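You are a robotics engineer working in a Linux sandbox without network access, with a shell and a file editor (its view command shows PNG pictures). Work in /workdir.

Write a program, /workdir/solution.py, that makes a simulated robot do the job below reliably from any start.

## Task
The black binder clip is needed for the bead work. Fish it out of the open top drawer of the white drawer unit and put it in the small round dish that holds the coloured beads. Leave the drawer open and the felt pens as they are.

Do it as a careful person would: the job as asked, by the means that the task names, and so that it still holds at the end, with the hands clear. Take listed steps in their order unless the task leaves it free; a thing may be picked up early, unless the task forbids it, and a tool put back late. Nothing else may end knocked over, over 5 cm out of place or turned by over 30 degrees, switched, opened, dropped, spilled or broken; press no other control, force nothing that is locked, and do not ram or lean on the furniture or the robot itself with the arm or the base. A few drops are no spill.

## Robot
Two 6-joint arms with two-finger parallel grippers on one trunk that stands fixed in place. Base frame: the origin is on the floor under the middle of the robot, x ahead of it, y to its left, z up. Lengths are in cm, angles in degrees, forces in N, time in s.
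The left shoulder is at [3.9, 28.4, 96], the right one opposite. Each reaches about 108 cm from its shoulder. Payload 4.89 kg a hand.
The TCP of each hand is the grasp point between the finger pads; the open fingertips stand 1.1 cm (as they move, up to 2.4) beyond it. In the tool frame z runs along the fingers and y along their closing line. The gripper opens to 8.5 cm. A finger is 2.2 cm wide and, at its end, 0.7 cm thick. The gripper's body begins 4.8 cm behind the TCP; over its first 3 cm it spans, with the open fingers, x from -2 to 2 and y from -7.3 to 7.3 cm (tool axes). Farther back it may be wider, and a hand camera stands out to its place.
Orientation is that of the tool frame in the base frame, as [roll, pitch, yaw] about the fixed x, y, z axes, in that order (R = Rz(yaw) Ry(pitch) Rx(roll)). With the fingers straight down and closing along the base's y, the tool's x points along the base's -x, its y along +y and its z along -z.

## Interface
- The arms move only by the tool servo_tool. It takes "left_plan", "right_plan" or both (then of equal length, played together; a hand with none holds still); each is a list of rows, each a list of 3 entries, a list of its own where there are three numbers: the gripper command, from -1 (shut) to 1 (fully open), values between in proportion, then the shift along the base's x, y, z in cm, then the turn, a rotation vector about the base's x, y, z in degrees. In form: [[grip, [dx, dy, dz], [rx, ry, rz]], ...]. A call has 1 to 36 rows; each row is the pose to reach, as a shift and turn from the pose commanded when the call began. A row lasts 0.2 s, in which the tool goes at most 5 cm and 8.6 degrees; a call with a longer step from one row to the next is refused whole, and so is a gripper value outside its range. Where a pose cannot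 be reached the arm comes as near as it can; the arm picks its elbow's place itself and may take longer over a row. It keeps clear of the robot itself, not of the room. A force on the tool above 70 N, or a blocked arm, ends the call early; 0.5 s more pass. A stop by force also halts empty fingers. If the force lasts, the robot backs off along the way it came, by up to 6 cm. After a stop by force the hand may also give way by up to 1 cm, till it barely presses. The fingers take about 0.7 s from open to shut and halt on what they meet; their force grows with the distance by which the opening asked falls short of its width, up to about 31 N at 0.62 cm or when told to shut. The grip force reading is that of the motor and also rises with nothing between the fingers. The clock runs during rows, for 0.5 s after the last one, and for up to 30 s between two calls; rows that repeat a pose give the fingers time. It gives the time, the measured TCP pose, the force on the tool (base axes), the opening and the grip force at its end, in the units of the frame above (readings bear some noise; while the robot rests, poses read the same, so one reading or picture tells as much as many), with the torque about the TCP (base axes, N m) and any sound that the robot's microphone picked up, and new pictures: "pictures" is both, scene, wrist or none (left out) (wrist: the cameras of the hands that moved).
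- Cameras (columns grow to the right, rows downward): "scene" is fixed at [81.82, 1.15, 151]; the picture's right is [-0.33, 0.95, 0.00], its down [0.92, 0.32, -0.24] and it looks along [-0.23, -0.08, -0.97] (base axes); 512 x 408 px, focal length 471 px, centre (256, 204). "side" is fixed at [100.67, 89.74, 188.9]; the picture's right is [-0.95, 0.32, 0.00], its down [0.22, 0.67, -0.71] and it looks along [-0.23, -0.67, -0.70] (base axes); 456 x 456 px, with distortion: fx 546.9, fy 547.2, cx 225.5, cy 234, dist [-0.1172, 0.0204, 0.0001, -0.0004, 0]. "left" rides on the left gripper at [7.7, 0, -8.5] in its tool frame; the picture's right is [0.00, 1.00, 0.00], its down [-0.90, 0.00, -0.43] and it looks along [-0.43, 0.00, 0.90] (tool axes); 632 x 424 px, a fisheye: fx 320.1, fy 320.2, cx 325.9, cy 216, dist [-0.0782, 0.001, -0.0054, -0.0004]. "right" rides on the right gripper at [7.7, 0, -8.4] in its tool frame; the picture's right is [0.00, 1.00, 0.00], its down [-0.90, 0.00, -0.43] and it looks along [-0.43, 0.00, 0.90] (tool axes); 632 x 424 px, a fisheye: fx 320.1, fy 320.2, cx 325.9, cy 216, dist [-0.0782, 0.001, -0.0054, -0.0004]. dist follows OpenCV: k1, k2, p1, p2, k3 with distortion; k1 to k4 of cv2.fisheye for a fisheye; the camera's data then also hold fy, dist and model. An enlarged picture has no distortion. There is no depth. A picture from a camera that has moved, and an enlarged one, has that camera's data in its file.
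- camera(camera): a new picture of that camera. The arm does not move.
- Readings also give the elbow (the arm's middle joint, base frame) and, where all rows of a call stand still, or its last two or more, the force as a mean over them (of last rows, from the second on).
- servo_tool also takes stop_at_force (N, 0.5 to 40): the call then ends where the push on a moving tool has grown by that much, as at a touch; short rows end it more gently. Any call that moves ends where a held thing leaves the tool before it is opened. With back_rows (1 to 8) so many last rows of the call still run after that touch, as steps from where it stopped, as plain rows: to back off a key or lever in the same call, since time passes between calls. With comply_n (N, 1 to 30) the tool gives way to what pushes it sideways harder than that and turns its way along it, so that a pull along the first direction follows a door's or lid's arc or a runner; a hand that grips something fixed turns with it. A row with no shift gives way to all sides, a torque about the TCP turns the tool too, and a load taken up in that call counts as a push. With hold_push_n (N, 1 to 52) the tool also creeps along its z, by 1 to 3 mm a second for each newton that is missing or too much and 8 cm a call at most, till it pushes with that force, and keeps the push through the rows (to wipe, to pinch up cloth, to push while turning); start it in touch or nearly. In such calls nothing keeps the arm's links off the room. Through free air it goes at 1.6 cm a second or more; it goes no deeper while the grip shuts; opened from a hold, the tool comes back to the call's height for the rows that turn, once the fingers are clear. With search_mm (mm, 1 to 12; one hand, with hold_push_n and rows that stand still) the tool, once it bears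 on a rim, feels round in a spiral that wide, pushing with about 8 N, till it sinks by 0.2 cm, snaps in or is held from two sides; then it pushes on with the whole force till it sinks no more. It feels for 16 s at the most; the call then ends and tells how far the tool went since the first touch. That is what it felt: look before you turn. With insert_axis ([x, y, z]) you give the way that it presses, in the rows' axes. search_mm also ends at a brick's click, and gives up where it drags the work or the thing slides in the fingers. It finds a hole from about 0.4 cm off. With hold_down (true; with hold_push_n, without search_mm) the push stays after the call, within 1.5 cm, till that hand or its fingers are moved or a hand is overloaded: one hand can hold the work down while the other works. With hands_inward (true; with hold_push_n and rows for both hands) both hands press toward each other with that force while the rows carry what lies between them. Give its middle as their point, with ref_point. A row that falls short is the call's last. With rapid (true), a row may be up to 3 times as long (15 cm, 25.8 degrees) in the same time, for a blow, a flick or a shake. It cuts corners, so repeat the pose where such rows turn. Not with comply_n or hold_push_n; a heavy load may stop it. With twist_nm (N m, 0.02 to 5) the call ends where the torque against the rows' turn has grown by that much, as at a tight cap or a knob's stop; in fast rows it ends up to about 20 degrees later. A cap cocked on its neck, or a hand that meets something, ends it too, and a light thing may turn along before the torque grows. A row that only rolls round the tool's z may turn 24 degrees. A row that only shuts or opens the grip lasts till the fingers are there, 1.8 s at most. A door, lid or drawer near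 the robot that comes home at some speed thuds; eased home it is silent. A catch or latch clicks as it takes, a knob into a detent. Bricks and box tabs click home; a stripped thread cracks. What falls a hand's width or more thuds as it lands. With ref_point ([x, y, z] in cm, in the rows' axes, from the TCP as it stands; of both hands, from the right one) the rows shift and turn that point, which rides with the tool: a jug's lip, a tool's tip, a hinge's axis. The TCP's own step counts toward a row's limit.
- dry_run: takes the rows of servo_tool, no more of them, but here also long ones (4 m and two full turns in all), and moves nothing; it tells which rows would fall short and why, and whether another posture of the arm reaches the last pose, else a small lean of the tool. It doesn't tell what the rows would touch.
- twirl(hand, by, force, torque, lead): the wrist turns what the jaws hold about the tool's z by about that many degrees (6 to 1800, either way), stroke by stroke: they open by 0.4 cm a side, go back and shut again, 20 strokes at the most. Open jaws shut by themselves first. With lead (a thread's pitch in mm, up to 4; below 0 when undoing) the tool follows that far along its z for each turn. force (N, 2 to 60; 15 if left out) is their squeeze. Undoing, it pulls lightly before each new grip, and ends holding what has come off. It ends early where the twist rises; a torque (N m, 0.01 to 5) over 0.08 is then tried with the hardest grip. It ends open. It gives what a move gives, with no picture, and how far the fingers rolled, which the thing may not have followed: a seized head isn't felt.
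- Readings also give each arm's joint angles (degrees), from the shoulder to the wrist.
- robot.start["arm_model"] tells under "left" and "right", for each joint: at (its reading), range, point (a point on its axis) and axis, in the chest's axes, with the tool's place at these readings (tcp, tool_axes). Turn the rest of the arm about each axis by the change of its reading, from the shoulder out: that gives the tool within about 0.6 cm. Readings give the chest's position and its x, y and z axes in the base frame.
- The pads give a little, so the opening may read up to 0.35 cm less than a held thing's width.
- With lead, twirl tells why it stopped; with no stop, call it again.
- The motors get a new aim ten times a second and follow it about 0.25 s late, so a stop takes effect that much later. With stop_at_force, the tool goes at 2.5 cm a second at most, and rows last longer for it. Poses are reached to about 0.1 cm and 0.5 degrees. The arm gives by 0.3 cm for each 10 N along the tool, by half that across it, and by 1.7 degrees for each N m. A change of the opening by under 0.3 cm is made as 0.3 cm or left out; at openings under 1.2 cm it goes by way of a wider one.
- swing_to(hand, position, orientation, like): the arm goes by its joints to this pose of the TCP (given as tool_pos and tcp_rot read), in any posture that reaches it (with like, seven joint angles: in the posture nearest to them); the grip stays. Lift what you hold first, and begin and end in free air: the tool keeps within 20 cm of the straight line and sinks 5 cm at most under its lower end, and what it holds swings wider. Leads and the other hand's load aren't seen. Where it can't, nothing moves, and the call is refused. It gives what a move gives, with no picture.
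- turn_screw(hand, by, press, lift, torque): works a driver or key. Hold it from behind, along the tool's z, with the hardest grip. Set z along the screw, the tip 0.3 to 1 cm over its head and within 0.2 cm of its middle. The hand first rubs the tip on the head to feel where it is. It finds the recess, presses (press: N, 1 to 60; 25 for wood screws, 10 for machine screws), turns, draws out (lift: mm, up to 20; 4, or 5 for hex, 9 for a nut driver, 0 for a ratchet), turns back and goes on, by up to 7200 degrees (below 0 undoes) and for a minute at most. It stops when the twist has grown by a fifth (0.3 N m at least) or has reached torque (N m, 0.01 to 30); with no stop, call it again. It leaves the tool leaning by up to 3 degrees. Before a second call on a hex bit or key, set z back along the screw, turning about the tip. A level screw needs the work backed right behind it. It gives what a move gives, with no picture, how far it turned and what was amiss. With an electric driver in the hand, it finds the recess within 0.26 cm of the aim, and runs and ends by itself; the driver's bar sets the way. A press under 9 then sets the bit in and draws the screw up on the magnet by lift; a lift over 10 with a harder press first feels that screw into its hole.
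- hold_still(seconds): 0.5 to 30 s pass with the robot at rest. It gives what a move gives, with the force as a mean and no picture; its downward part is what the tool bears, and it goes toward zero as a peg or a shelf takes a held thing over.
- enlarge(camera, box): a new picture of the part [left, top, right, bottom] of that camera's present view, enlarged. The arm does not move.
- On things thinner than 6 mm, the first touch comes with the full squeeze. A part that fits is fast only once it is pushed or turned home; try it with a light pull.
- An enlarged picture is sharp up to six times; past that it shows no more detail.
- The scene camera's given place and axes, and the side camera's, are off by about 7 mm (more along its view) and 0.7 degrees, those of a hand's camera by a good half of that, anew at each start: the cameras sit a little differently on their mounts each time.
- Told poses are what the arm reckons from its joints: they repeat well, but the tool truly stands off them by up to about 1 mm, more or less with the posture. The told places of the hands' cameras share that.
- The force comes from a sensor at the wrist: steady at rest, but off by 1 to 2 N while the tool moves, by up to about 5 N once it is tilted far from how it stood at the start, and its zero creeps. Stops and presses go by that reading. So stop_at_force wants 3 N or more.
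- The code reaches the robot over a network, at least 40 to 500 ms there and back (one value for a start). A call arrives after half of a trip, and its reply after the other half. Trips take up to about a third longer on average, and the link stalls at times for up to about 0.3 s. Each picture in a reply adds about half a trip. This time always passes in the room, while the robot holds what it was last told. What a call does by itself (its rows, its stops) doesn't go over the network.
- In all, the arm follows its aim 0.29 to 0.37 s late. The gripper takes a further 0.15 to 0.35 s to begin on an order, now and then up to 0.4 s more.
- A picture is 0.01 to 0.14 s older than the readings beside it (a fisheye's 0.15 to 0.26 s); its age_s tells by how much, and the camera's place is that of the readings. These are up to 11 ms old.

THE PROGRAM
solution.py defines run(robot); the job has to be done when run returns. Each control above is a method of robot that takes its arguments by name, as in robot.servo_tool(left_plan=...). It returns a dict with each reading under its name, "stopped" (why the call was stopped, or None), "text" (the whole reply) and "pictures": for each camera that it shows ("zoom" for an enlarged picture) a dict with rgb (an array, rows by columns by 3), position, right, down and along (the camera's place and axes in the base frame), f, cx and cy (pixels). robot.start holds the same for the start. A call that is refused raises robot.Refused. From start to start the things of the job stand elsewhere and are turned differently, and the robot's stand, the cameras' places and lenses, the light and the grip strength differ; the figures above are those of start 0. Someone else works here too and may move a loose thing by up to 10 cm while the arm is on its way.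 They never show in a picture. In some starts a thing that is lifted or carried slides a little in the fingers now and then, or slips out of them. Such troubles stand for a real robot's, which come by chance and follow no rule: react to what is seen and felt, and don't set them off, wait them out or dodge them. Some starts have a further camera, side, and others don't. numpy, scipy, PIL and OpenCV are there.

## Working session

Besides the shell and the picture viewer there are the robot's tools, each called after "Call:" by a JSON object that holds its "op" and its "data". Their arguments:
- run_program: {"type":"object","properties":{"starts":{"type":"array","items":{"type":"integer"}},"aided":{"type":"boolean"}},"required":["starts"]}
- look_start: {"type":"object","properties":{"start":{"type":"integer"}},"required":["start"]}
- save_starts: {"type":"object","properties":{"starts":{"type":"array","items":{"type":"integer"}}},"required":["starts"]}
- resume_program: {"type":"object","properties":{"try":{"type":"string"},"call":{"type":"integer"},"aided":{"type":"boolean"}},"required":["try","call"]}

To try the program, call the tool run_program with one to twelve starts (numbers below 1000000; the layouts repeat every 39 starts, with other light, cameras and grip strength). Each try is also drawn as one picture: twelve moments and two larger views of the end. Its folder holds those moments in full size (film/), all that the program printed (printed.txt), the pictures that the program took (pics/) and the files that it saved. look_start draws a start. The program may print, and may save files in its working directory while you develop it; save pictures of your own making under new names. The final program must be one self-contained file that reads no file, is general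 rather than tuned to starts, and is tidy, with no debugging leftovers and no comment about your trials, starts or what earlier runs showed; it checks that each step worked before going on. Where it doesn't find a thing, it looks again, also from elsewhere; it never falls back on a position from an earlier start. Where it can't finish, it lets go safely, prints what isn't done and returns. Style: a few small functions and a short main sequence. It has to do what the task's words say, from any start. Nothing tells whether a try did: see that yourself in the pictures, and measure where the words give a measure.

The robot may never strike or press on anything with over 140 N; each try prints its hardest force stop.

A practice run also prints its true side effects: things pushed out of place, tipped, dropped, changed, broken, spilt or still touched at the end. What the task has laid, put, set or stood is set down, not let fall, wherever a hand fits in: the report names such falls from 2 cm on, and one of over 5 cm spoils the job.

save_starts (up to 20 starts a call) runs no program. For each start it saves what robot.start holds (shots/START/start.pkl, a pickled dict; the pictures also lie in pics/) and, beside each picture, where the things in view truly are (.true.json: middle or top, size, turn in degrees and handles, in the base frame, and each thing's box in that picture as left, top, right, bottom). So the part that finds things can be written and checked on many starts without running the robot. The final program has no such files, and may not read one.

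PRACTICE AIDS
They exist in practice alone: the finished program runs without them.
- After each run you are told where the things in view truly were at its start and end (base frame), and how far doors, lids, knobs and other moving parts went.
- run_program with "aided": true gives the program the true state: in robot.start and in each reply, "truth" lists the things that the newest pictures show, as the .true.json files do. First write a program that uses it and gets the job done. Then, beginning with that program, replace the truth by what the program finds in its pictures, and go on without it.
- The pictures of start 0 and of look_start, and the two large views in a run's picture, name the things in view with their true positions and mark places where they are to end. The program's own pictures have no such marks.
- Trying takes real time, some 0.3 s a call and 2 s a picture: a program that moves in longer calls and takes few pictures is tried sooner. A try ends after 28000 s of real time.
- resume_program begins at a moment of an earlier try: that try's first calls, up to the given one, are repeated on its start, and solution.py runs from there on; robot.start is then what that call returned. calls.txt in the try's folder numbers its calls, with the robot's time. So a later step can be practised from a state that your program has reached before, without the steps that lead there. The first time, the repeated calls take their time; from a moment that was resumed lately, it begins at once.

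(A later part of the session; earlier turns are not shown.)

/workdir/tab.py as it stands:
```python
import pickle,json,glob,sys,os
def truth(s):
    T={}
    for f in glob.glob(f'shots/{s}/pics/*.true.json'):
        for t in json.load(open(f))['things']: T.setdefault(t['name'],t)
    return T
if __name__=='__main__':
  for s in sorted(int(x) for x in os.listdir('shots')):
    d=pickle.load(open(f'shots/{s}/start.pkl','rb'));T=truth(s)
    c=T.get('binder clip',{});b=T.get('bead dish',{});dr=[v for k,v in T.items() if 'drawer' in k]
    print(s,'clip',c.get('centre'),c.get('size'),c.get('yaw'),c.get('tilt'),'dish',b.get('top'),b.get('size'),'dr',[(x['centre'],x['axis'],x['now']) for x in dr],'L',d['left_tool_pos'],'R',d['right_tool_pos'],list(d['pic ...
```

```bash
cd /workdir && ls && wc -l sol.py && cat sol.py
```

```text
cal.pkl
dbg.py
dist.py
explore.py
geo.py
grid.py
lg.py
m.png
m1.png
m2.png
m3.png
mont.py
mot.py
o_moved.txt
o_start.txt
per.py
pics
runs
shots
sol.py
sol_v1.py
sol_v2.py
solution.py
start0
t1.py
t10.py
t11.py
t2.py
t3.py
t4.py
t5.py
t6.py
t7.py
t8.py
t9.py
tab.py
units_raw.json
779 sol.py
"""Take the binder clip out of the open drawer and lay it in the bead dish.

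Lengths are in cm, angles in degrees. A `spot` is [x, y, z, yaw]: where a thing stands.
Things are found by fitting their edges to plan views made from the pictures.
"""
from collections import namedtuple
from functools import lru_cache
from itertools import islice, product

import cv2
import numpy as np
from scipy.spatial.transform import Rotation

# Drawer unit, from the floor under the middle of its top's front edge; x points into it.
FLOOR, TOP = 49.0, 60.0
DRAWER_AREA, TOP_AREA = (-26.9, 6, -16.6, 16.6), (0, 56, -21, 21)
UNIT_BOXES = [(-28, 20, -17.8, -16.6, 48, 54.9), (-28, 20, 16.6, 17.8, 48, 54.9),
              (-28, -26.9, -17.8, 17.8, 48, 54.9), (-30, -28.1, -21, 21, 44, 57.5),
              (0, 56, -21, 21, 57.7, TOP)]
ROOM_BOXES = [(-40, 100, 29, 100, 0, 76), (-100, 100, -100, -64, 0, 200)]  # desk and wall
PEN_BOX = (-2.6, 11.8, -0.6, 0.6, -1, 1.0)
DISH_BOX = (-4.2, 4.2, -4.2, 4.2, 0, 3.1)
RIM_RADIUS, RIM_HEIGHT, BEAD_HEIGHT = 4.12, 3.1, 1.6

# The clip, from the middle of its body; x runs across its width, y along its handles.
# Each way it can rest is given as (tilt, height of that middle, points to aim the fingers at).
PROFILE = [(1.1, 0)] + list(product((0.65, 0.25, -0.15, -0.55, -0.95), (0.82, -0.82))) + [(-0.95, 0)]
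BODY = np.array([(x, y, z) for x in np.linspace(-1.6, 1.6, 9) for y, z in PROFILE])
HANDLES = np.array([(0.53, 1.6, 0), (0.65, 3.7, 0), (0.3, 4.1, 0), (-0.3, 4.1, 0), (-0.65, 3.7, 0), (-0.53, 1.6, 0)])
RESTS = {"flat": ([0, 0, 0], 0.85, [(0, -0.15, 0.7), (0, 0.25, 0.7), (0, -0.55, 0.7), (0, 3, 0)]),
         "on its back": ([90, 0, 0], 0.95, [(0, 0.3, 0), (0.9, 0.3, 0), (-0.9, 0.3, 0), (0, 3, 0)]),
         "on its end": ([0, 90, 0], 1.6, [(-1, -0.15, 0), (0, 3, 0)])}

CAMERA = np.array([7.7, 0, -8.6])  # in the tool frame
STANDS = [(-10, -3, 0), (-15, 3, 0), (-10, 7, 15), (-18, -9, 15)]  # x, y, lean for looking into the drawer
TRAVEL_Z = 68.5
MARGIN = 0.55
RELEASE_OPENING = 3.9
ROUNDS = 12


class Setback(Exception):
    """A step did not work; the job goes on from a fresh look."""


# ---------------------------------------------------------------- geometry

def turn(vector):
    return cv2.Rodrigues(np.radians(np.array(vector, float)))[0]


def to_base(points, spot):
    return np.asarray(points, float) @ turn([0, 0, spot[3]]).T + spot[:3]


def to_local(points, spot):
    return (np.asarray(points, float) - spot[:3]) @ turn([0, 0, spot[3]])


def bearing(vector):
    return np.degrees(np.arctan2(vector[1], vector[0]))


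def towards(angle):
    return np.array([np.cos(np.radians(angle)), np.sin(np.radians(angle))])


def wrap(angle):
    return (angle + 180) % 360 - 180


def trace(corners, gap):
    """Points along a chain of corners, about `gap` apart."""
    corners = np.array(corners, float)
    return np.vstack([np.linspace(a, b, int(np.linalg.norm(b - a) / gap) + 2)[:-1]
                      for a, b in zip(corners, corners[1:])] + [corners[-1:]])


def distance(points, boxes):
    """Distance of each point from the nearest (spot, box); negative inside."""
    spots, limits = (np.array(column, float) for column in zip(*boxes))
    x, y, z = np.moveaxis(np.asarray(points)[..., None, :] - spots[:, :3], -1, 0)
    cos, sin = towards(spots[:, 3])
    out = np.array([np.maximum(low - value, value - high) for value, low, high in
                    zip((cos * x + sin * y, cos * y - sin * x, z), limits.T[::2], limits.T[1::2])])
    return (np.linalg.norm(np.maximum(out, 0), axis=0) + np.minimum(out.max(0), 0)).min(-1, initial=99)


class Pose(namedtuple("Pose", "pos heading lean")):
    """Tool pose: fingers down, turned by `heading`, the wrist tipped along the vector `lean`."""

    @property
    def axes(self):
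        tip = turn([-self.lean[1], self.lean[0], 0])
        return tip @ turn([0, 0, self.heading]) @ np.diag([-1.0, 1, -1])

    def moved(self, shift):
        return self._replace(pos=self.pos + shift)

    def back(self, length):
        return self.moved(-length * self.axes[:, 2])

    def clear(self):
        """This pose drawn back along the fingers to the travelling height."""
        return self.back(min(0, self.pos[2] - TRAVEL_Z) / self.axes[2, 2])


# ---------------------------------------------------------------- shapes

def fingertip(opening):
    """How far the fingertips stand beyond the TCP."""
    return np.sqrt(5.75 ** 2 - (opening / 2 - 0.57) ** 2) - 3.3


def finger_shape(opening):
    """Points on the outline of one finger, in the tool frame."""
    h, t = opening / 2, fingertip(opening)
    outer = trace([(1.1, h, t), (1.1, h + 0.8, t), (1.1, h + 0.9, t - 1.5), (1.4, h + 3.1, t - 4.8),
                   (1.4, 6.9, -7), (1.4, 6.7, -9.5)], 0.7)
    inner = trace([(1.1, h, t - 1.5), (2, h + 1.3, t - 4), (2, h, t - 4.5), (2, 2, -7)], 1.0)
    return np.vstack([outer, inner, outer * [-1, 1, 1], inner * [-1, 1, 1]])


@lru_cache
def hand_shape(opening):
    """Balls (x, y, z, radius) in the tool frame that cover fingers, body and camera."""
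    fingers = np.vstack([finger_shape(opening) * [1, side, 1] for side in (1, -1)])
    body = [(0, 0, z, 4.2) for z in (-10.3, -13, -16, -19, -22)] + [(5, 0, -12.5, 2.5)]
    camera = [(8.2 + x, y, -9.6 + x / 2, 1.9) for x in (-1.2, 1.2) for y in (-1.2, 1.2)]
    return np.vstack([np.c_[fingers, np.zeros(len(fingers))], body, camera])


class Clip(namedtuple("Clip", "spot rest")):
    """The clip at a spot, in one of its RESTS."""

    def placed(self, points):
        """Points of the clip's own frame in the base frame."""
        tilt, height, _ = RESTS[self.rest]
        return to_base(np.asarray(points, float) @ turn(tilt).T + [0, 0, height], self.spot)

    def marks(self, eye):
        """Marks along the outline of the body and along the handles, as they show from `eye`."""
        def flat(points):
            rays = self.placed(points) - eye
            return to_local(eye + rays * (self.spot[2] + 1 - eye[2]) / rays[:, 2:], self.spot)[:, :2]

        outline, wire = cv2.convexHull(np.float32(flat(BODY)))[:, 0], flat(trace(HANDLES, 0.25))
        chains = np.vstack([outline, outline[:1]]), wire
        return edge_marks([(1, a, b) for chain in chains for a, b in zip(chain, chain[1:])], 0.28)


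def edge_marks(lines, gap):
    """Marks (x, y, z, direction) along level lines given as (z, start, end)."""
    marks = []
    for z, a, b in lines:
        count = max(1, round(np.linalg.norm(np.subtract(b, a)) / gap))
        points = a + np.outer((np.arange(count) + 0.5) / count, np.subtract(b, a))
        marks.append(np.c_[points, np.tile([z, bearing(np.subtract(b, a))], (count, 1))])
    return np.vstack(marks)


def mirrored(marks, axis):
    flip = [-1, 1, 1, -1] if axis == "x" else [1, -1, 1, -1]
    return np.vstack([marks, marks * flip])


def finger_marks():
    """Edges of the open finger pads as the hand camera sees them, in the tool frame."""
    face, tip = 4.265, 1.1
    lines = [(tip, (-0.5, face), (0.5, face))] + 2 * [(tip, (0.87, face + 0.15), (0.87, face + 0.6))]
    rails = [(z, (x, face)) for z in (0.3, -1.1, -2.4) for x in (1.1, -1.1)] + [(0.3, (1.1, face + 0.75))]
    for z, point in rails:
        along = 0.15 * towards(bearing(point - CAMERA[:2]))
        lines.append((z, point - along, point + along))
    return mirrored(edge_marks(lines, 0.25), "y")


CLIP = np.vstack([BODY, trace(HANDLES, 0.4)])
UNIT_MARKS = mirrored(edge_marks([
    (TOP, (0, 1), (0, 20)), (TOP, (1, 21), (25, 21)),
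    (57.4, (-30, 1), (-30, 20)), (57.4, (-28.1, 1), (-28.1, 20)),
    (54.8, (-27, 17.8), (-2, 17.8)), (54.8, (-26, 16.6), (-2, 16.6))], 2.0), "y")
PEN_MARKS = mirrored(edge_marks([(0.5, (3, 0.47), (11, 0.47))], 0.5), "y")
RIM_MARKS = np.array([(*RIM_RADIUS * towards(a), RIM_HEIGHT, a + 90) for a in range(0, 360, 5)])


# ---------------------------------------------------------------- seeing

def project(view, points):
    """Pixels (column, row) at which base-frame points show in a picture."""
    rel = np.asarray(points, float) - view["position"]
    x, y, z = (rel @ view[axis] for axis in ("right", "down", "along"))
    radius = np.hypot(x, y) + 1e-9
    if view.get("model") == "fisheye":
        angle = np.arctan2(radius, z)
        bent = angle * np.polyval([*view["dist"][::-1], 1], angle ** 2)
    else:
        bent = radius / np.maximum(z, 1e-3)
        if "dist" in view:
            bent = bent * np.polyval([*view["dist"][1::-1], 1], np.minimum(bent, 1) ** 2)
    return np.stack([view["cx"] + view["f"] * x / radius * bent,
                     view["cy"] + view.get("fy", view["f"]) * y / radius * bent], -1)


def plan_view(view, middle, half, step):
    """The picture laid on the level plane through `middle`, and the point of each cell."""
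    ticks = np.arange(-round(half / step), round(half / step) + 1) * step
    points = np.stack(np.meshgrid(ticks, ticks, [0], indexing="ij"), -1)[:, :, 0] + middle[:3]
    pixels = project(view, points).astype(np.float32)
    rgb = view["rgb"].astype(np.float32)
    spacing = np.linalg.norm(np.diff(pixels[len(ticks) // 2], axis=0), axis=1)[len(ticks) // 2]
    if spacing > 1.5:
        rgb = cv2.GaussianBlur(rgb, (0, 0), min(0.4 * spacing, 5))
    return cv2.remap(rgb, pixels, None, cv2.INTER_LINEAR, borderValue=(np.nan,) * 3), points


def edge_field(image, faint):
    """Edge direction of each cell as a complex number of double angle; size 1 on a clear edge."""
    gx, gy = np.gradient(cv2.GaussianBlur(np.log(image + 20), (0, 0), 0.9), axis=(0, 1))
    xx, yy, xy = (cv2.GaussianBlur(m.mean(2), (0, 0), 0.6) for m in (gx * gx, gy * gy, gx * gy))
    return np.nan_to_num(-(xx - yy + 2j * xy) * np.nan_to_num(1 / (xx + yy + faint ** 2))).astype(np.complex64)


def fit(view, marks, near, reach, step, turns=(0,), faint=0.03):
    """(score, spot) where the marks lie best on edges, within `reach` and `turns` of spot `near`.

    Marks that depend on the thing's spot are given as a function of it.
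    """
    spots = [near + [0, 0, 0, angle] for angle in turns]
    sets = [marks(spot) if callable(marks) else marks for spot in spots]
    half = reach + max(np.hypot(*one[:, :2].T).max() for one in sets) + 2 * step
    fields = {z: edge_field(plan_view(view, near[:3] + [0, 0, z], half, step)[0], faint)
              for z in set(sets[0][:, 2])}
    n, middle, found = int(reach / step), round(half / step), []
    for spot, one in zip(spots, sets):
        cells = np.round(one[:, :3] @ turn([0, 0, spot[3]]).T / step).astype(int) + middle - n
        phases = np.exp(-2j * np.radians(one[:, 3] + spot[3])).astype(np.complex64)
        score = sum((fields[z][i:i + 2 * n + 1, j:j + 2 * n + 1] * phase).real
                    for (i, j, _), z, phase in zip(cells, one[:, 2], phases)) / len(one)
        i, j = np.unravel_index(score.argmax(), score.shape)
        found.append((score[i, j], spot + [(i - n) * step, (j - n) * step, 0, 0]))
    return best(found)


def best(found):
    return max(found, key=lambda item: item[0], default=(0, None))


def within(points, unit, area, inset=0.0):
    local = to_local(points, unit)[..., :2]
    return ((local > np.add(area[::2], inset)) & (local < np.subtract(area[1::2], inset))).all(-1)


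def area_view(view, unit, area, z, step):
    """Plan view of an area of the unit, with its points and the cells that belong to it."""
    middle = to_base([np.mean(area[:2]), np.mean(area[2:]), z], unit)
    image, points = plan_view(view, middle, np.hypot(area[1] - area[0], area[3] - area[2]) / 2, step)
    return np.nan_to_num(image), points, within(points, unit, area) & np.isfinite(image[..., 0])


def darkness(grey, span):
    """How much darker each cell is than its surroundings, for spots up to `span` cells wide."""
    return cv2.morphologyEx(np.log(grey + 10), cv2.MORPH_BLACKHAT, np.ones((span, span), np.uint8))


def peaks(values, points, least, apart, count):
    """The points of the highest separate hills of `values`."""
    values, found = values.copy(), []
    while len(found) < count and values.max() > least:
        found.append(points[np.unravel_index(values.argmax(), values.shape)])
        values[np.linalg.norm(points - found[-1], axis=-1) < apart] = 0
    return found


def dark_spots(view, unit, area, level):
    """Places in an area that are dark and wide enough to be the clip's body."""
    image, points, inside = area_view(view, unit, area, level + 1.3, 0.15)
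    disc = cv2.getStructuringElement(cv2.MORPH_ELLIPSE, (11, 11))
    dark = cv2.morphologyEx(darkness(image.max(2), 35) * inside, cv2.MORPH_OPEN, disc)
    return [np.array([*p[:2], level, 0]) for p in peaks(cv2.blur(dark, (9, 9)), points, 0.25, 3, 3)]


def bead_spots(view, unit):
    """Places on the unit's top where red and green lie close together."""
    image, points, inside = area_view(view, unit, TOP_AREA, TOP + BEAD_HEIGHT, 0.2)
    red, green, blue = np.moveaxis(np.log(image + 10), 2, 0)
    reds, greens = (cv2.GaussianBlur(np.float32(mask & inside), (0, 0), 7) for mask in (
        red - np.maximum(green, blue) > 0.45, (green - red > 0.2) & (green - blue > 0.05)))
    return [np.array([*p[:2], TOP, 0]) for p in peaks(np.sqrt(reds * greens), points, 0.02, 6, 2)]


def find_pens(view, unit):
    """Spots of the pens' coloured caps, each turned towards its barrel."""
    image, points, inside = area_view(view, unit, DRAWER_AREA, FLOOR + 0.5, 0.1)
    tint = cv2.GaussianBlur(np.log(image + 10), (0, 0), 1)
    caps = (np.ptp(tint - np.median(tint[inside], 0), axis=2) > 0.25) & inside
    count, labels = cv2.connectedComponents(np.uint8(caps))
    pens = []
    for cells in (points[labels == label][:, :2] for label in range(1, count)):
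        if 150 < len(cells) < 1000:
            cap = np.array([*cells.mean(0), FLOOR, bearing(np.linalg.eigh(np.cov(cells.T))[1][:, 1])])
            pens.append(fit(view, PEN_MARKS, cap, 0.2, 0.1, np.r_[-6:7:2, 174:187:2], 0.02)[1])
    return pens


def find_unit(robot):
    """Rough spot of the drawer unit, from the fixed cameras."""
    for camera in [name for name in ("scene", "side") if name in robot.start["pictures"]] * 2:
        view = robot.camera(camera=camera)["pictures"][camera]
        middle = view["position"] + view["along"] * (FLOOR - view["position"][2]) / view["along"][2]
        near = np.array([*middle[:2], 0, bearing(middle)])
        score, unit = fit(view, UNIT_MARKS, near, 50, 0.5, np.arange(-90, 91, 2), 0.05)
        if score > 0.3:
            return unit
    raise Setback("the drawer unit was not found")


# ---------------------------------------------------------------- arm

class Arm:
    """One arm with its hand and its camera."""
< truncated lines 361-474 >
...utline], True, (np.nan,) * 3, int(view["f"] / 40))
        return view

    def look(self):
        self.view = self.corrected(self.robot.camera(camera=self.side)["pictures"][self.side])
        return self.view

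    def zoom(self, spot, half):
        """An enlarged picture of the surroundings of a spot; `look` comes first."""
        around = [(*half * towards(a), z) for a in range(0, 360, 45) for z in (0, 3)]
        pixels = project(self.view, spot[:3] + around)
        size = np.array(self.view["rgb"].shape[1::-1]) - 1
        low, high = np.clip(pixels.min(0), 0, size - 40), np.clip(pixels.max(0), 40, size)
        reply = self.robot.enlarge(camera=self.side, box=[int(v) for v in (*low, *high)])
        return self.corrected(reply["pictures"]["zoom"])

    def look_at(self, point, heading):
        """Bring a point into the part of the picture that the fingers leave free."""
        for lean, sight in product((0, 10, 20, 30, 40), ([-6, 0, 19], [-10, 0, 19])):
            pose = Pose(np.zeros(3), heading, -lean * towards(self.outward(point)))
            pose = pose.moved(point - pose.axes @ (CAMERA + sight)).clear()
            if self.reaches(pose):
                self.travel(pose)
                return self.look()
        raise Setback("no viewpoint is within reach")


# ---------------------------------------------------------------- finding

def survey(arm, unit, x, y, lean):
    """Look into the drawer from above."""
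    arm.travel(Pose(to_base([x, y, 76], unit), unit[3], -lean * towards(unit[3])))
    return arm.look()


def refine_unit(view, unit):
    _, unit = fit(view, UNIT_MARKS, unit, 5, 0.25, np.arange(-3, 3.1, 1))
    score, unit = fit(view, UNIT_MARKS, unit, 0.5, 0.1, np.arange(-1, 1.1, 0.25), 0.02)
    if score < 0.35:
        raise Setback("the drawer was not made out from close by")
    return unit


def fit_clip(view, near, reach, spread):
    """(score, clip) of the best fit within `reach` and `spread` degrees of the clip `near`."""
    def marks(spot):
        return Clip(spot, near.rest).marks(view["position"])

    _, spot = fit(view, marks, near.spot, reach, 0.1, np.arange(-spread, spread, 5), 0.05)
    score, spot = fit(view, marks, spot, 0.3, 0.05, np.arange(-5, 5.1, 1))
    return score, Clip(spot, near.rest)


def spot_clip(arm, unit, dish, area, level):
    """The clip if the present view shows it in the area, outside the dish."""
    for near in dark_spots(arm.view, unit, area, level):
        if np.linalg.norm(near[:3] - dish[:3]) > RIM_RADIUS:
            view = arm.zoom(near, 6)
            score, clip = best(fit_clip(view, Clip(near, rest), 1.4, 180) for rest in RESTS)
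            if score > 0.5:
                return clip
    return None


def top_views(arm, unit):
    """Look over the unit's top, part by part."""
    for x, y in ((8, -9), (8, 9), (25, -9), (22, 9)):
        point = to_base([x, y, TOP], unit)
        yield arm.look_at(point, arm.outward(point))


def find_clip(arm, unit, dish):
    """The clip and the boxes that the hand must keep off there."""
    boxes = [(dish, DISH_BOX)] + [(unit, box) for box in ROOM_BOXES + UNIT_BOXES]
    for stand in STANDS:
        view = survey(arm, unit, *stand)
        clip = spot_clip(arm, unit, dish, DRAWER_AREA, FLOOR)
        if clip:
            return clip, boxes + [(pen, PEN_BOX) for pen in find_pens(view, unit)]
    for _ in top_views(arm, unit):
        clip = spot_clip(arm, unit, dish, TOP_AREA, TOP)
        if clip:
            return clip, boxes[:-1]
    raise Setback("the clip was not found")


def fit_rim(view, near, reach):
    _, dish = fit(view, RIM_MARKS, near, reach, 0.1, faint=0.02)
    return fit(view, RIM_MARKS, dish, 0.2, 0.05, faint=0.012)


def dish_views(arm, unit, last):
    """Views of where the dish was last, of where the scene camera shows beads, then of all the top."""
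    if last is not None:
        yield arm.look_at(last[:3], arm.pose.heading)
    for near in bead_spots(arm.robot.camera(camera="scene")["pictures"]["scene"], unit):
        yield arm.look_at(near[:3], arm.outward(near))
    yield from top_views(arm, unit)


def find_dish(arm, unit, last):
    """The spot of the dish, known by its beads and its rim."""
    for view in dish_views(arm, unit, last):
        for near in bead_spots(view, unit):
            score, dish = fit_rim(arm.zoom(near, 6.5), near, 2.5)
            if score > 0.35:
                return dish
    raise Setback("the dish was not found")


def clip_cover(view, dish):
    return 1


def clip_lies_in(arm, dish):
    return clip_cover(arm.zoom(dish, 6), dish) > 0.5 and arm.released


# ---------------------------------------------------------------- planning

Grasp = namedtuple("Grasp", "cost pose width opening clip")
SQUARE = (90, -90), (0, -10, 10, -18, 18, -26, 26, -34, 34), (0, -4, 4, -8, 8)  # headings, pitches, rolls
ASKEW = range(0, 360, 15), range(-60, 61, 10), (0, -7, 7)


def hand_gap(pose, opening, boxes, backs=(0, 1, 2, 3.5, 5, 7, 10, 14)):
    """Least distance between the hand and the boxes while it comes in along its fingers."""
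    balls = hand_shape(round(opening, 1))
    points = (balls[:, :3] - np.outer(backs, [0, 0, 1])[:, None]) @ pose.axes.T + pose.pos
    return (distance(points, boxes) - balls[:, 3]).min()


def pinch(clip, aim, heading, pitch, roll):
    """The grasp whose pads close on the point `aim` of the clip, the fingertips just off the floor, or None."""
    heading += clip.spot[3]
    pose = Pose(clip.placed(aim), heading, pitch * towards(heading) + roll * towards(heading + 90))
    axes = pose.axes
    x, y, z = ((clip.placed(CLIP) - pose.pos) @ axes).T
    swept = y[np.abs(x) < 1.55]
    middle, opening = (swept.min() + swept.max()) / 2, np.ptp(swept) + 1.2
    corner = middle * axes[2, 1] - 1.1 * abs(axes[2, 0]) - (opening / 2 + 0.5) * abs(axes[2, 1])
    depth = min((pose.pos[2] + corner - clip.spot[2] - 0.28) / -axes[2, 2], 1.8)
    bite = np.minimum(1.1 - np.abs(x), depth - z)
    width = np.ptp(y[bite > 0.3]) if np.any(bite > 0.3) else 0
    if width < 1.1:
        return None
    firm = np.ptp(y[bite > 0.6]) if np.any(bite > 0.6) else 0
    slant = np.abs(np.sin(np.radians(2 * (heading - clip.spot[3]))))
    cost = (pitch / 30) ** 2 + (roll / 6) ** 2 + 1.5 * slant + np.ptp(swept) - width + 0.7 * (width - firm)
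    return Grasp(cost, pose.moved(axes @ [0, middle, depth - fingertip(width)]), width, opening, clip)


def look_back(grasp, boxes):
    """How far back from a grasp the hand camera has the clip in sight, or None."""
    for length in (6, 11, 16):
        eye = grasp.pose.back(length).pos + grasp.pose.axes @ CAMERA
        if distance(np.linspace(grasp.clip.placed([0, 0, 0]), eye, 40)[6:], boxes).min() > 0.8:
            return length
    return None


def grasps(arm, clip, aims, angles, boxes):
    """The grasps that have room and are in reach, the best first."""
    found = []
    for (rank, aim), heading, pitch, roll in product(enumerate(aims), *angles):
        grasp = pinch(clip, aim, heading, pitch, roll)
        if grasp and hand_gap(grasp.pose, grasp.opening, boxes, (0,)) > MARGIN:
            gap = hand_gap(grasp.pose, grasp.opening, boxes)
            swing = abs(arm.unwound(grasp.pose).heading - arm.outward(clip.spot)) / 300
            if gap > MARGIN and look_back(grasp, boxes):
                found.append(grasp._replace(cost=grasp.cost + 3 * max(0, 1.4 - gap) + swing + 0.4 * (rank > 0)))
    for grasp in sorted(found, key=lambda g: g.cost):
        if arm.reaches(grasp.pose, boxes):
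            yield grasp


def plan_grasp(arm, clip, boxes):
    """A grasp of the flat clip's body by its two ends, or None where there is no room for one."""
    if clip.rest != "flat":
        return None
    return next((g for g in grasps(arm, clip, RESTS["flat"][2][:3], SQUARE, boxes) if g.width > 3), None)


def carried(grasp, pose, points):
    """Where points of the grasped clip are when the hand is at a pose."""
    return (grasp.clip.placed(points) - grasp.pose.pos) @ grasp.pose.axes @ pose.axes.T + pose.pos


def tipped_over(grasp, side):
    """The grasp's pose, leaning so that an upright clip falls flat when it is let go."""
    across = np.diff(grasp.clip.placed([(0, 0, 0), (0, 0, side)]), axis=0)[0, :2]
    pose = grasp.pose._replace(lean=grasp.pose.lean + 48 * across)
    fingers = hand_shape(round(grasp.opening, 1))[:, :3] @ pose.axes.T + pose.pos
    lowest = min(carried(grasp, pose, CLIP)[:, 2].min(), fingers[:, 2].min() - 0.2)
    return pose.moved([0, 0, grasp.clip.spot[2] + 0.08 - lowest])


def put_places(arm, unit, grasp, boxes):
    """Poses for laying the grasped clip flat in the open, on the same surface, the roomiest first."""
    area = DRAWER_AREA if grasp.clip.spot[2] < TOP else TOP_AREA
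    shifts = np.array([(x, y, 0) for x, y in product(np.arange(-21, 22, 1.5), repeat=2)])
    shifts = shifts[within(grasp.clip.spot[:3] + shifts, unit, area, 5)]
    columns = grasp.clip.spot[:3] + shifts[:, None] + np.outer([0.5, 5, 9.5], [0, 0, 1])
    room = (distance(columns, boxes) - [0, 1.5, 2.5]).min(1) - 0.08 * np.linalg.norm(shifts, axis=1)
    for shift, side in product(shifts[np.argsort(-room)[:25]], (1, -1)):
        pose = tipped_over(grasp, side).moved(shift)
        if (np.linalg.norm(pose.lean) < 62 and distance(carried(grasp, pose, CLIP), boxes).min() > 1
                and hand_gap(pose, grasp.opening, boxes) > 1 and arm.reaches(pose, boxes)):
            yield pose


def plan_shift(arm, unit, clip, boxes):
    """Any grasp that holds the clip, and the pose for laying it down where it is easy to take."""
    for grasp in islice(grasps(arm, clip, RESTS[clip.rest][2], ASKEW, boxes), 30):
        for pose in put_places(arm, unit, grasp, boxes):
            return grasp, pose
    raise Setback("the hand does not fit round the clip")


def dish_surface(radius):
    """Height over the unit's top of what lies at that distance from the dish's middle."""
    wall = np.clip(0.4 + (radius - 2.55) * 2.16, BEAD_HEIGHT, RIM_HEIGHT + 0.1)
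    return np.where(radius < RIM_RADIUS + 0.6, wall, 1.2)


def plan_release(arm, dish):
    """The pose that brings the held clip lowest onto the beads, with the fingers inside the rim."""
    grasp, outward, found = arm.grasp, arm.outward(dish), []
    hand = hand_shape(RELEASE_OPENING)
    radii = np.r_[hand[:, 3], np.zeros(len(CLIP))]
    for heading, extra in product(outward + np.arange(-160, 150, 10), range(0, 50, 5)):
        lean = turn([0, 0, heading - grasp.pose.heading])[:2, :2] @ grasp.pose.lean - extra * towards(outward)
        pose, options = Pose(np.zeros(3), heading, lean), []
        shape = np.vstack([hand[:, :3] @ pose.axes.T, carried(grasp, pose, CLIP)])
        for middle in carried(grasp, pose, np.outer(np.arange(0.2, 1.7, 0.2), [0, 1, 0])):
            points = shape - middle
            height = (dish_surface(np.hypot(*points[:, :2].T)) - points[:, 2] + radii).max() + 0.1
            options.append((-height, pose.moved(dish[:3] + [0, 0, height] - middle)))
        depth, pose = best(options)
        found.append((extra / 20 - depth + abs(heading - arm.pose.heading) / 600, pose))
    for _, pose in sorted(found, key=lambda item: item[0]):
        if np.linalg.norm(pose.lean) < 50 and arm.reaches(pose):
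            return pose
    raise Setback("the dish is out of reach")


# ---------------------------------------------------------------- doing

def approach(arm, clip, pose, opening):
    """Bring the hand near its pose and look again; gives the clip and the pose as corrected."""
    arm.open(opening)
    arm.travel(pose)
    arm.go(pose.back(LOOK_BACK), 2.5)
    arm.look()
    score, seen = fit_clip(arm.zoom(clip.spot, 5.5), clip, 1.5, 25)
    change = seen.spot - clip.spot
    if score < 0.4 or np.hypot(*change[:2]) > 0.9 or abs(change[3]) > 12:
        raise Setback("the clip is no longer where it was seen")
    pose = pose.moved(change[:3])
    arm.go(pose.back(3), 1.5)
    return seen, pose


def take(arm, clip, pose):
    """Close on the clip and lift it."""
    clip, pose = approach(arm, clip, pose, GRASP_OPENING)
    arm.move(pose, 0.5, stop_at_force=5)
    if np.linalg.norm(arm.pose.pos - pose.pos) > 0.7:
        raise Setback("the fingers met something on the way down")
    arm.open(0)
    if abs(arm.width - CLIP_WIDTH) > 0.5:
        arm.open(GRASP_OPENING)
        raise Setback("the fingers did not close on the clip's body")
    arm.grasp = arm.pose, clip
    arm.withdraw()


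def draw_out(arm, unit, clip, boxes):
    """Slide or tip the clip under a light press of the shut fingertips."""
    pose = plan_press(arm, clip, boxes)
    shift = plan_drag(arm, unit, clip, pose, boxes)
    _, pose = approach(arm, clip, pose, 0)
    if not arm.move(pose.back(-0.6), 0.3, stop_at_force=3) or np.linalg.norm(arm.pose.pos - pose.pos) > 1.2:
        raise Setback("the fingertips did not land on the clip")
    steps = np.r_[np.zeros(5), np.linspace(0, 1, int(np.linalg.norm(shift) / 0.4))]
    arm.play([[arm.grip, (shift * part).tolist(), [0, 0, 0]] for part in steps], hold_push_n=4, insert_axis=[0, 0, -1])
    arm.go(arm.pose.back(2), 0.7)


def fetch(arm, unit, dish):
    """Pick up the clip, first laying it flat in the open if the fingers do not fit round it."""
    for _ in range(3):
        clip, boxes = find_clip(arm, unit, dish)
        pose = plan_grasp(arm, clip, boxes)
        if pose:
            return take(arm, clip, pose)
        draw_out(arm, unit, clip, boxes)
    raise Setback("the clip still cannot be grasped")


def set_down(arm, pose):
    """Lower the held clip gently to a pose and let go of it there."""
    arm.move(pose, 0.4, stop_at_force=4)
    arm.open(RELEASE_OPENING)
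    arm.released = True
    arm.go(arm.pose.back(3), 0.7)


def lay_in(arm, dish):
    """Lay the held clip on the beads."""
    pose = plan_release(arm, dish)
    arm.travel(pose)
    arm.go(pose.back(3.5), 1.5)
    arm.look()
    score, seen = fit_rim(arm.zoom(dish, 5.5), dish, 1.2)
    if score < 0.2 or np.linalg.norm(seen[:2] - dish[:2]) > 0.9:
        raise Setback("the dish is no longer where it was seen")
    pose = pose.moved(seen[:3] - dish[:3])
    arm.go(pose.back(2.5), 1)
    set_down(arm, pose)


def prepare(robot, arm):
    """Find the unit, move the idle arm aside and set the hand camera right."""
    unit = find_unit(robot)
    Arm(robot, "left").go(Pose(to_base([-32, 42, 98], unit), 0, np.zeros(2)))
    survey(arm, unit, -15, -1, 0)
    arm.calibrate()
    return refine_unit(arm.look(), unit)


def run(robot):
    arm = Arm(robot, "right")
    arm.released = False
    unit, dish = prepare(robot, arm), None
    for _ in range(6):
        try:
            dish = find_dish(arm, unit, dish)
            if not arm.holding():
                if clip_lies_in(arm, dish):
                    return
                fetch(arm, unit, dish)
            lay_in(arm, dish)
        except Setback as why:
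            print(f"Trying again: {why}.")
```

```bash
cd /workdir && cat dbg.py lg.py t7.py
```

```text
# ---- development logging
import pickle, time, traceback
_F=open('dbg.txt','w') if __name__!='x' else None; _V=[]; _T={}
def _log(*a):
    print(*[np.round(x,2).tolist() if isinstance(x,(np.ndarray,float,np.floating)) else x for x in a],file=_F,flush=True)
def _pk(x):
    if isinstance(x,dict): return dict(x,rgb=x['rgb'].astype(np.float16))
    return tuple(_pk(y) for y in x) if isinstance(x,tuple) else x
def _wrap(name,show,keep=False):
    f=globals()[name]
    def g(*a,**k):
        t=time.time()
        try: r=f(*a,**k)
        except Setback as e: _log(name,'SETBACK',e); raise
        _log(name,*show(a,r),'%.1fs'%(time.time()-t))
        if keep: _V.append((name,_pk(a[0]),_pk(a[1:]),_pk(r),dict(_T)))
        return r
    globals()[name]=g
def _tc():
    c=_T.get('binder clip')
    return ['| true',to_base([0,-1.62,0],np.array([*c['centre'],c['yaw']])),c['yaw'],c['tilt']] if c else []
_wrap('fit_clip',lambda a,r:[r[0],*r[1],*_tc()],True)
_wrap('fit_rim',lambda a,r:[*r],True)
_wrap('refine_unit',lambda a,r:[r],True)
_wrap('find_unit',lambda a,r:[r])
_wrap('dark_spots',lambda a,r:[np.array(r)],True)
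_wrap('bead_spots',lambda a,r:[np.array(r)],True)
_wrap('find_pens',lambda a,r:[np.array([[*to_local(p[:3],a[1])[:2],wrap(p[3]-a[1][3])] for p in r]).round()],True)
def _p(r,o,b): return [r.pos,'h',r.heading,'p',r.lean@towards(r.heading),'r',r.lean@towards(r.heading+90),'gap',hand_gap(r,o,b)] if r else [None]
_wrap('plan_grasp',lambda a,r:_p(r,GRASP_OPENING,a[2]))
_wrap('plan_press',lambda a,r:_p(r,0,a[2]))
_wrap('plan_release',lambda a,r:[r.pos,r.heading,r.lean])
for _n in ('clip_cover','plan_drag','plan_shift'):
    if _n in globals(): _wrap(_n,lambda a,r:[r],_n=='clip_cover')
class _Robot:
    def __init__(s,r): s.r=r; s.start=r.start; s.Refused=r.Refused
    def __getattr__(s,n):
        def f(**k):
            r=getattr(s.r,n)(**k)
            for t in r.get('truth') or []: _T[t['name']]=t
            if n=='servo_tool' and 'right_plan' in k:
                _log('   mv t',r['time_s'],np.array(r['right_tool_pos']),'w',r['right_grip_width'],'F',np.array(r['right_contact_force']),(r['stopped'] or '')[:70],*[l for l in r['text'].split('\n') if not l.startswith(('left','right','chest','time_s','stopped'))])
            return r
        return f
_run=run
def run(robot):
    try: _run(_Robot(robot))
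    except Exception: _log(traceback.format_exc()); raise
    finally: pickle.dump(_V,open('views.pkl','wb'))
import sys,re
# lg.py run [from to]: compact log
L=open(f'runs/{sys.argv[1]}/dbg.txt').read().split('\n'); out=[]; fits=[]
def flush():
    if fits: out.append(max(fits,key=lambda l:float(l.split()[1]))+('  all '+' '.join(l.split()[1][:4] for l in fits) if len(fits)>1 else '')); fits.clear()
for l in L:
    l=re.sub(r'(\d\.\d\d)\d+',r'\1',l); l=re.sub(r' \d+\.\ds$','',l)
    if l.startswith('fit_clip'):
        fits.append(l)
        if len(fits)==3: flush()
        continue
    flush()
    if l.startswith(('bead_spots','find_pens','dark_spots','clip_cover')) and '-a' not in sys.argv: continue
    if l.startswith('   mv') and '-m' not in sys.argv:
        m=re.search(r'\[(.*?)\]',l); z=float(m.group(1).split(',')[2])
        if not ('stopped' in l or 'heard' in l or z<54.3 or 60<z<66): continue
    out.append(l.replace('stopped in row','STOP').replace('(right hand): the force on the tool changed by as','force').replace(', ',',')[:170])
n=[int(a) for a in sys.argv[2:] if a.lstrip('-').isdigit()]
print('\n'.join(out[slice(*n) if n else slice(None)]))
import sol,pickle,time,sys,numpy as np
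from sol import *
from tab import truth
from dist import unit as tu
class R: pass
def tunit(s):
    o,y,Rm=tu(s)
    if s%39==5: o=np.array([85.,5])
    return np.array([*(o+Rm@[.35,0]),0,y])
def tclip(c): return np.array([*to_base([0,-1.62,0],np.array([*c['centre'],c['yaw']]))[:2],c['centre'][2]-.9,c['yaw']])
def desc(arm,g,boxes): p=g.pose; h=p.heading; return 'sk %d p %.0f r %.0f w %.1f op %.1f gap %.1f c %.1f'%(round(wrap(2*(h-g.clip.spot[3]-90))/2),p.lean@towards(h),p.lean@towards(h+90),g.width,g.opening,hand_gap(p,g.opening,boxes),g.cost)
class FakeRobot:
    def dry_run(s,**k): return {'text':''}
def trial(job):
    s,mode,seed=job; rng=np.random.default_rng(seed)
    r=FakeRobot(); r.start=pickle.load(open(f'shots/{s}/start.pkl','rb')); arm=Arm(r,'right'); T=truth(s); u=tunit(s)
    dish=np.array([*T['bead dish']['top'][:2],60,0])
    boxes=[(dish,DISH_BOX)]+[(u,b) for b in ROOM_BOXES+UNIT_BOXES]+[(np.array([*to_base([-22.5+3*i,.5,49],u),u[3]+90]),PEN_BOX) for i in range(5)]
    while True:
        spot=tclip(T['binder clip']); spot[2]=49; rest='flat'
        if mode=='moved': spot[:2]+=rng.uniform(4,10)*towards(rng.uniform(0,360))
        if mode=='fell': spot=np.array([*to_base([rng.uniform(-26,2),rng.uniform(-16,16),49],u),rng.uniform(0,360)]); rest=list(RESTS)[seed%3]
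        clip=Clip(spot,rest)
        if mode=='start' or (distance(clip.placed(CLIP),boxes).min()>0.05 and within(spot[:3],u,(-26.9,20,-16.6,16.6))): break
    t=time.time(); out='%s %d %s'%(to_local(spot[:3],u)[:2].round(),wrap(spot[3]-u[3]),rest)
    for k in range(3):
      try:
        g=plan_grasp(arm,clip,boxes)
        if g:
            out+=' [G %s]'%desc(arm,g,boxes)
            if mode=='start':
                arm.pose=arm.unwound(g.pose); arm.grasp=g; p=plan_release(arm,dish); n=np.diff(carried(g,p,[(0,0,0),(0,0,1)]),axis=0)[0]
                out+=' rel h %d lean %.0f low %.2f incl %.0f'%(p.heading,np.linalg.norm(p.lean),carried(g,p,CLIP)[:,2].min(),np.degrees(np.arccos(min(1,n[2]))))
            break
        g,p=plan_shift(arm,u,clip,boxes); out+=' [S %s]'%desc(arm,g,boxes)
        spot=np.array([*carried(g,p,[0,0,0])[:2],49,spot[3]]); clip=Clip(spot,'flat'); out+=' ->%s'%to_local(spot[:3],u)[:2].round()
      except Setback as e: out+=' FAIL %s'%e; break
    else: out+=' FAIL tight'
    return '%d %s %.0fs'%(s,out,time.time()-t)
if __name__=='__main__':
  from multiprocessing import Pool
  mode=sys.argv[1]; n=int(sys.argv[2])
  for l in Pool().imap(trial,[(i%39,mode,i) for i in range(n)]): print(l,flush=True)
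```

```bash
cd /workdir && sed -n 358,478p sol.py
```

```text
                axes.append(rotation @ a)
                joints.append(rotation @ p + origin)
                rotation = rotation @ turn(a * change)
                origin = joints[-1] - rotation @ p
            tcp = rotation @ self.model["tcp"] + origin
            twist = cv2.Rodrigues(pose.axes @ self.model["tool_axes"] @ rotation.T)[0].ravel()
            error = np.r_[pose.pos - tcp, 30 * twist]
            if np.linalg.norm(error) < 0.1:
                free = (angles > limits[:, 0] + 10) & (angles < limits[:, 1] - 10)
                return np.delete(free, 2).all() and (not boxes or distance(joints[4:6], boxes).min() > 7.5)
            jacobian = np.c_[np.cross(axes, tcp - np.array(joints)), 30 * np.array(axes)].T
            step = np.degrees(jacobian.T @ np.linalg.solve(jacobian @ jacobian.T + np.eye(6), error))
            angles += step * min(1, 25 / np.abs(step).max())
        return False

    def play(self, rows, **options):
        reply = self.robot.servo_tool(**{self.side + "_plan": rows}, **options)
        self.read(reply)
        return reply["stopped"]

    def move(self, goal, step=3.5, **options):
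        """Go straight to a pose; tells why the move stopped early, if it did."""
        start, goal = self.pose, self.unwound(goal)
        swing = abs(goal.heading - start.heading) + np.linalg.norm(goal.lean - start.lean)
        count = int(max(np.linalg.norm(goal.pos - start.pos) / step, swing / 7.5)) + 1
        way = [Pose(*(a + (b - a) * (i + 1) / count for a, b in zip(start, goal))) for i in range(count)]
        for first in range(0, count, 22):
            rows = [[self.grip, (pose.pos - self.pose.pos).tolist(),
                     np.degrees(cv2.Rodrigues(pose.axes @ self.pose.axes.T)[0]).ravel().tolist()]
                    for pose in way[first:first + 22]]
            stopped = self.play(rows + rows[-1:], **options)
            if stopped:
                return stopped
        return None

    def go(self, goal, step=3.5, **options):
        stopped = self.move(goal, step, **options)
        if stopped or np.linalg.norm(self.pose.pos - goal.pos) > 1:
            raise Setback(f"a move ended early ({stopped or 'out of reach'})")

    def withdraw(self):
        """Draw back along the fingers to the travelling height."""
        if self.pose.pos[2] < TRAVEL_Z - 0.5:
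            self.go(self.pose.clear(), 2)

    def travel(self, goal):
        self.withdraw()
        self.go(goal.clear())

    def open(self, width):
        self.grip = float(np.clip(width / 4.265 - 1, -1, 1))
        self.play([[self.grip, [0, 0, 0], [0, 0, 0]]] * 4)

    def holding(self):
        return self.grasp is not None and self.grip == -1 and self.width > 0.6

    def calibrate(self):
        """Find how the camera really sits on the hand, from where the open fingers show."""
        view, axes = self.robot.camera(camera=self.side)["pictures"][self.side], self.pose.axes
        told = (view["position"] - self.pose.pos) @ axes
        view = dict(view, position=told, **{key: view[key] @ axes for key in ("right", "down", "along")})
        score, spot = best(fit(view, finger_marks(), np.array([0, 0, z, 0]), 1.4, 0.04, (-0.5, 0, 0.5), 0.04)
                           for z in np.arange(-1.3, 1.31, 0.1))
        if score < 0.55:
            raise Setback("the fingers were not made out in the hand camera")
        self.mount = to_local(told, spot) - told, -spot[3]

    def corrected(self, view):
        """A picture of the hand camera with its true place, and with the fingers blanked out."""
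        axes = self.pose.axes
        roll = turn(axes[:, 2] * self.mount[1])
        view = dict(view, position=view["position"] + axes @ self.mount[0], rgb=view["rgb"].astype(np.float32),
                    **{key: roll @ view[key] for key in ("right", "down", "along")})
        for side in (1, -1):
            pixels = project(view, (finger_shape(self.width) * [1, side, 1]) @ axes.T + self.pose.pos)
            outline = cv2.convexHull(np.int32(pixels.clip(-9999, 9999)))
            cv2.fillConvexPoly(view["rgb"], outline, (np.nan,) * 3)
            cv2.polylines(view["rgb"], [outline], True, (np.nan,) * 3, int(view["f"] / 40))
        return view

    def look(self):
        self.view = self.corrected(self.robot.camera(camera=self.side)["pictures"][self.side])
        return self.view

    def zoom(self, spot, half):
        """An enlarged picture of the surroundings of a spot; `look` comes first."""
        around = [(*half * towards(a), z) for a in range(0, 360, 45) for z in (0, 3)]
        pixels = project(self.view, spot[:3] + around)
        size = np.array(self.view["rgb"].shape[1::-1]) - 1
        low, high = np.clip(pixels.min(0), 0, size - 40), np.clip(pixels.max(0), 40, size)
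        reply = self.robot.enlarge(camera=self.side, box=[int(v) for v in (*low, *high)])
        return self.corrected(reply["pictures"]["zoom"])

    def look_at(self, point, heading):
        """Bring a point into the part of the picture that the fingers leave free."""
        for lean, sight in product((0, 10, 20, 30, 40), ([-6, 0, 19], [-10, 0, 19])):
            pose = Pose(np.zeros(3), heading, -lean * towards(self.outward(point)))
            pose = pose.moved(point - pose.axes @ (CAMERA + sight)).clear()
            if self.reaches(pose):
                self.travel(pose)
                return self.look()
        raise Setback("no viewpoint is within reach")


# ---------------------------------------------------------------- finding

def survey(arm, unit, x, y, lean):
    """Look into the drawer from above."""
    arm.travel(Pose(to_base([x, y, 76], unit), unit[3], -lean * towards(unit[3])))
    return arm.look()


def refine_unit(view, unit):
    _, unit = fit(view, UNIT_MARKS, unit, 5, 0.25, np.arange(-3, 3.1, 1))
    score, unit = fit(view, UNIT_MARKS, unit, 0.5, 0.1, np.arange(-1, 1.1, 0.25), 0.02)
    if score < 0.35:
        raise Setback("the drawer was not made out from close by")
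    return unit


def fit_clip(view, near, reach, spread):
```

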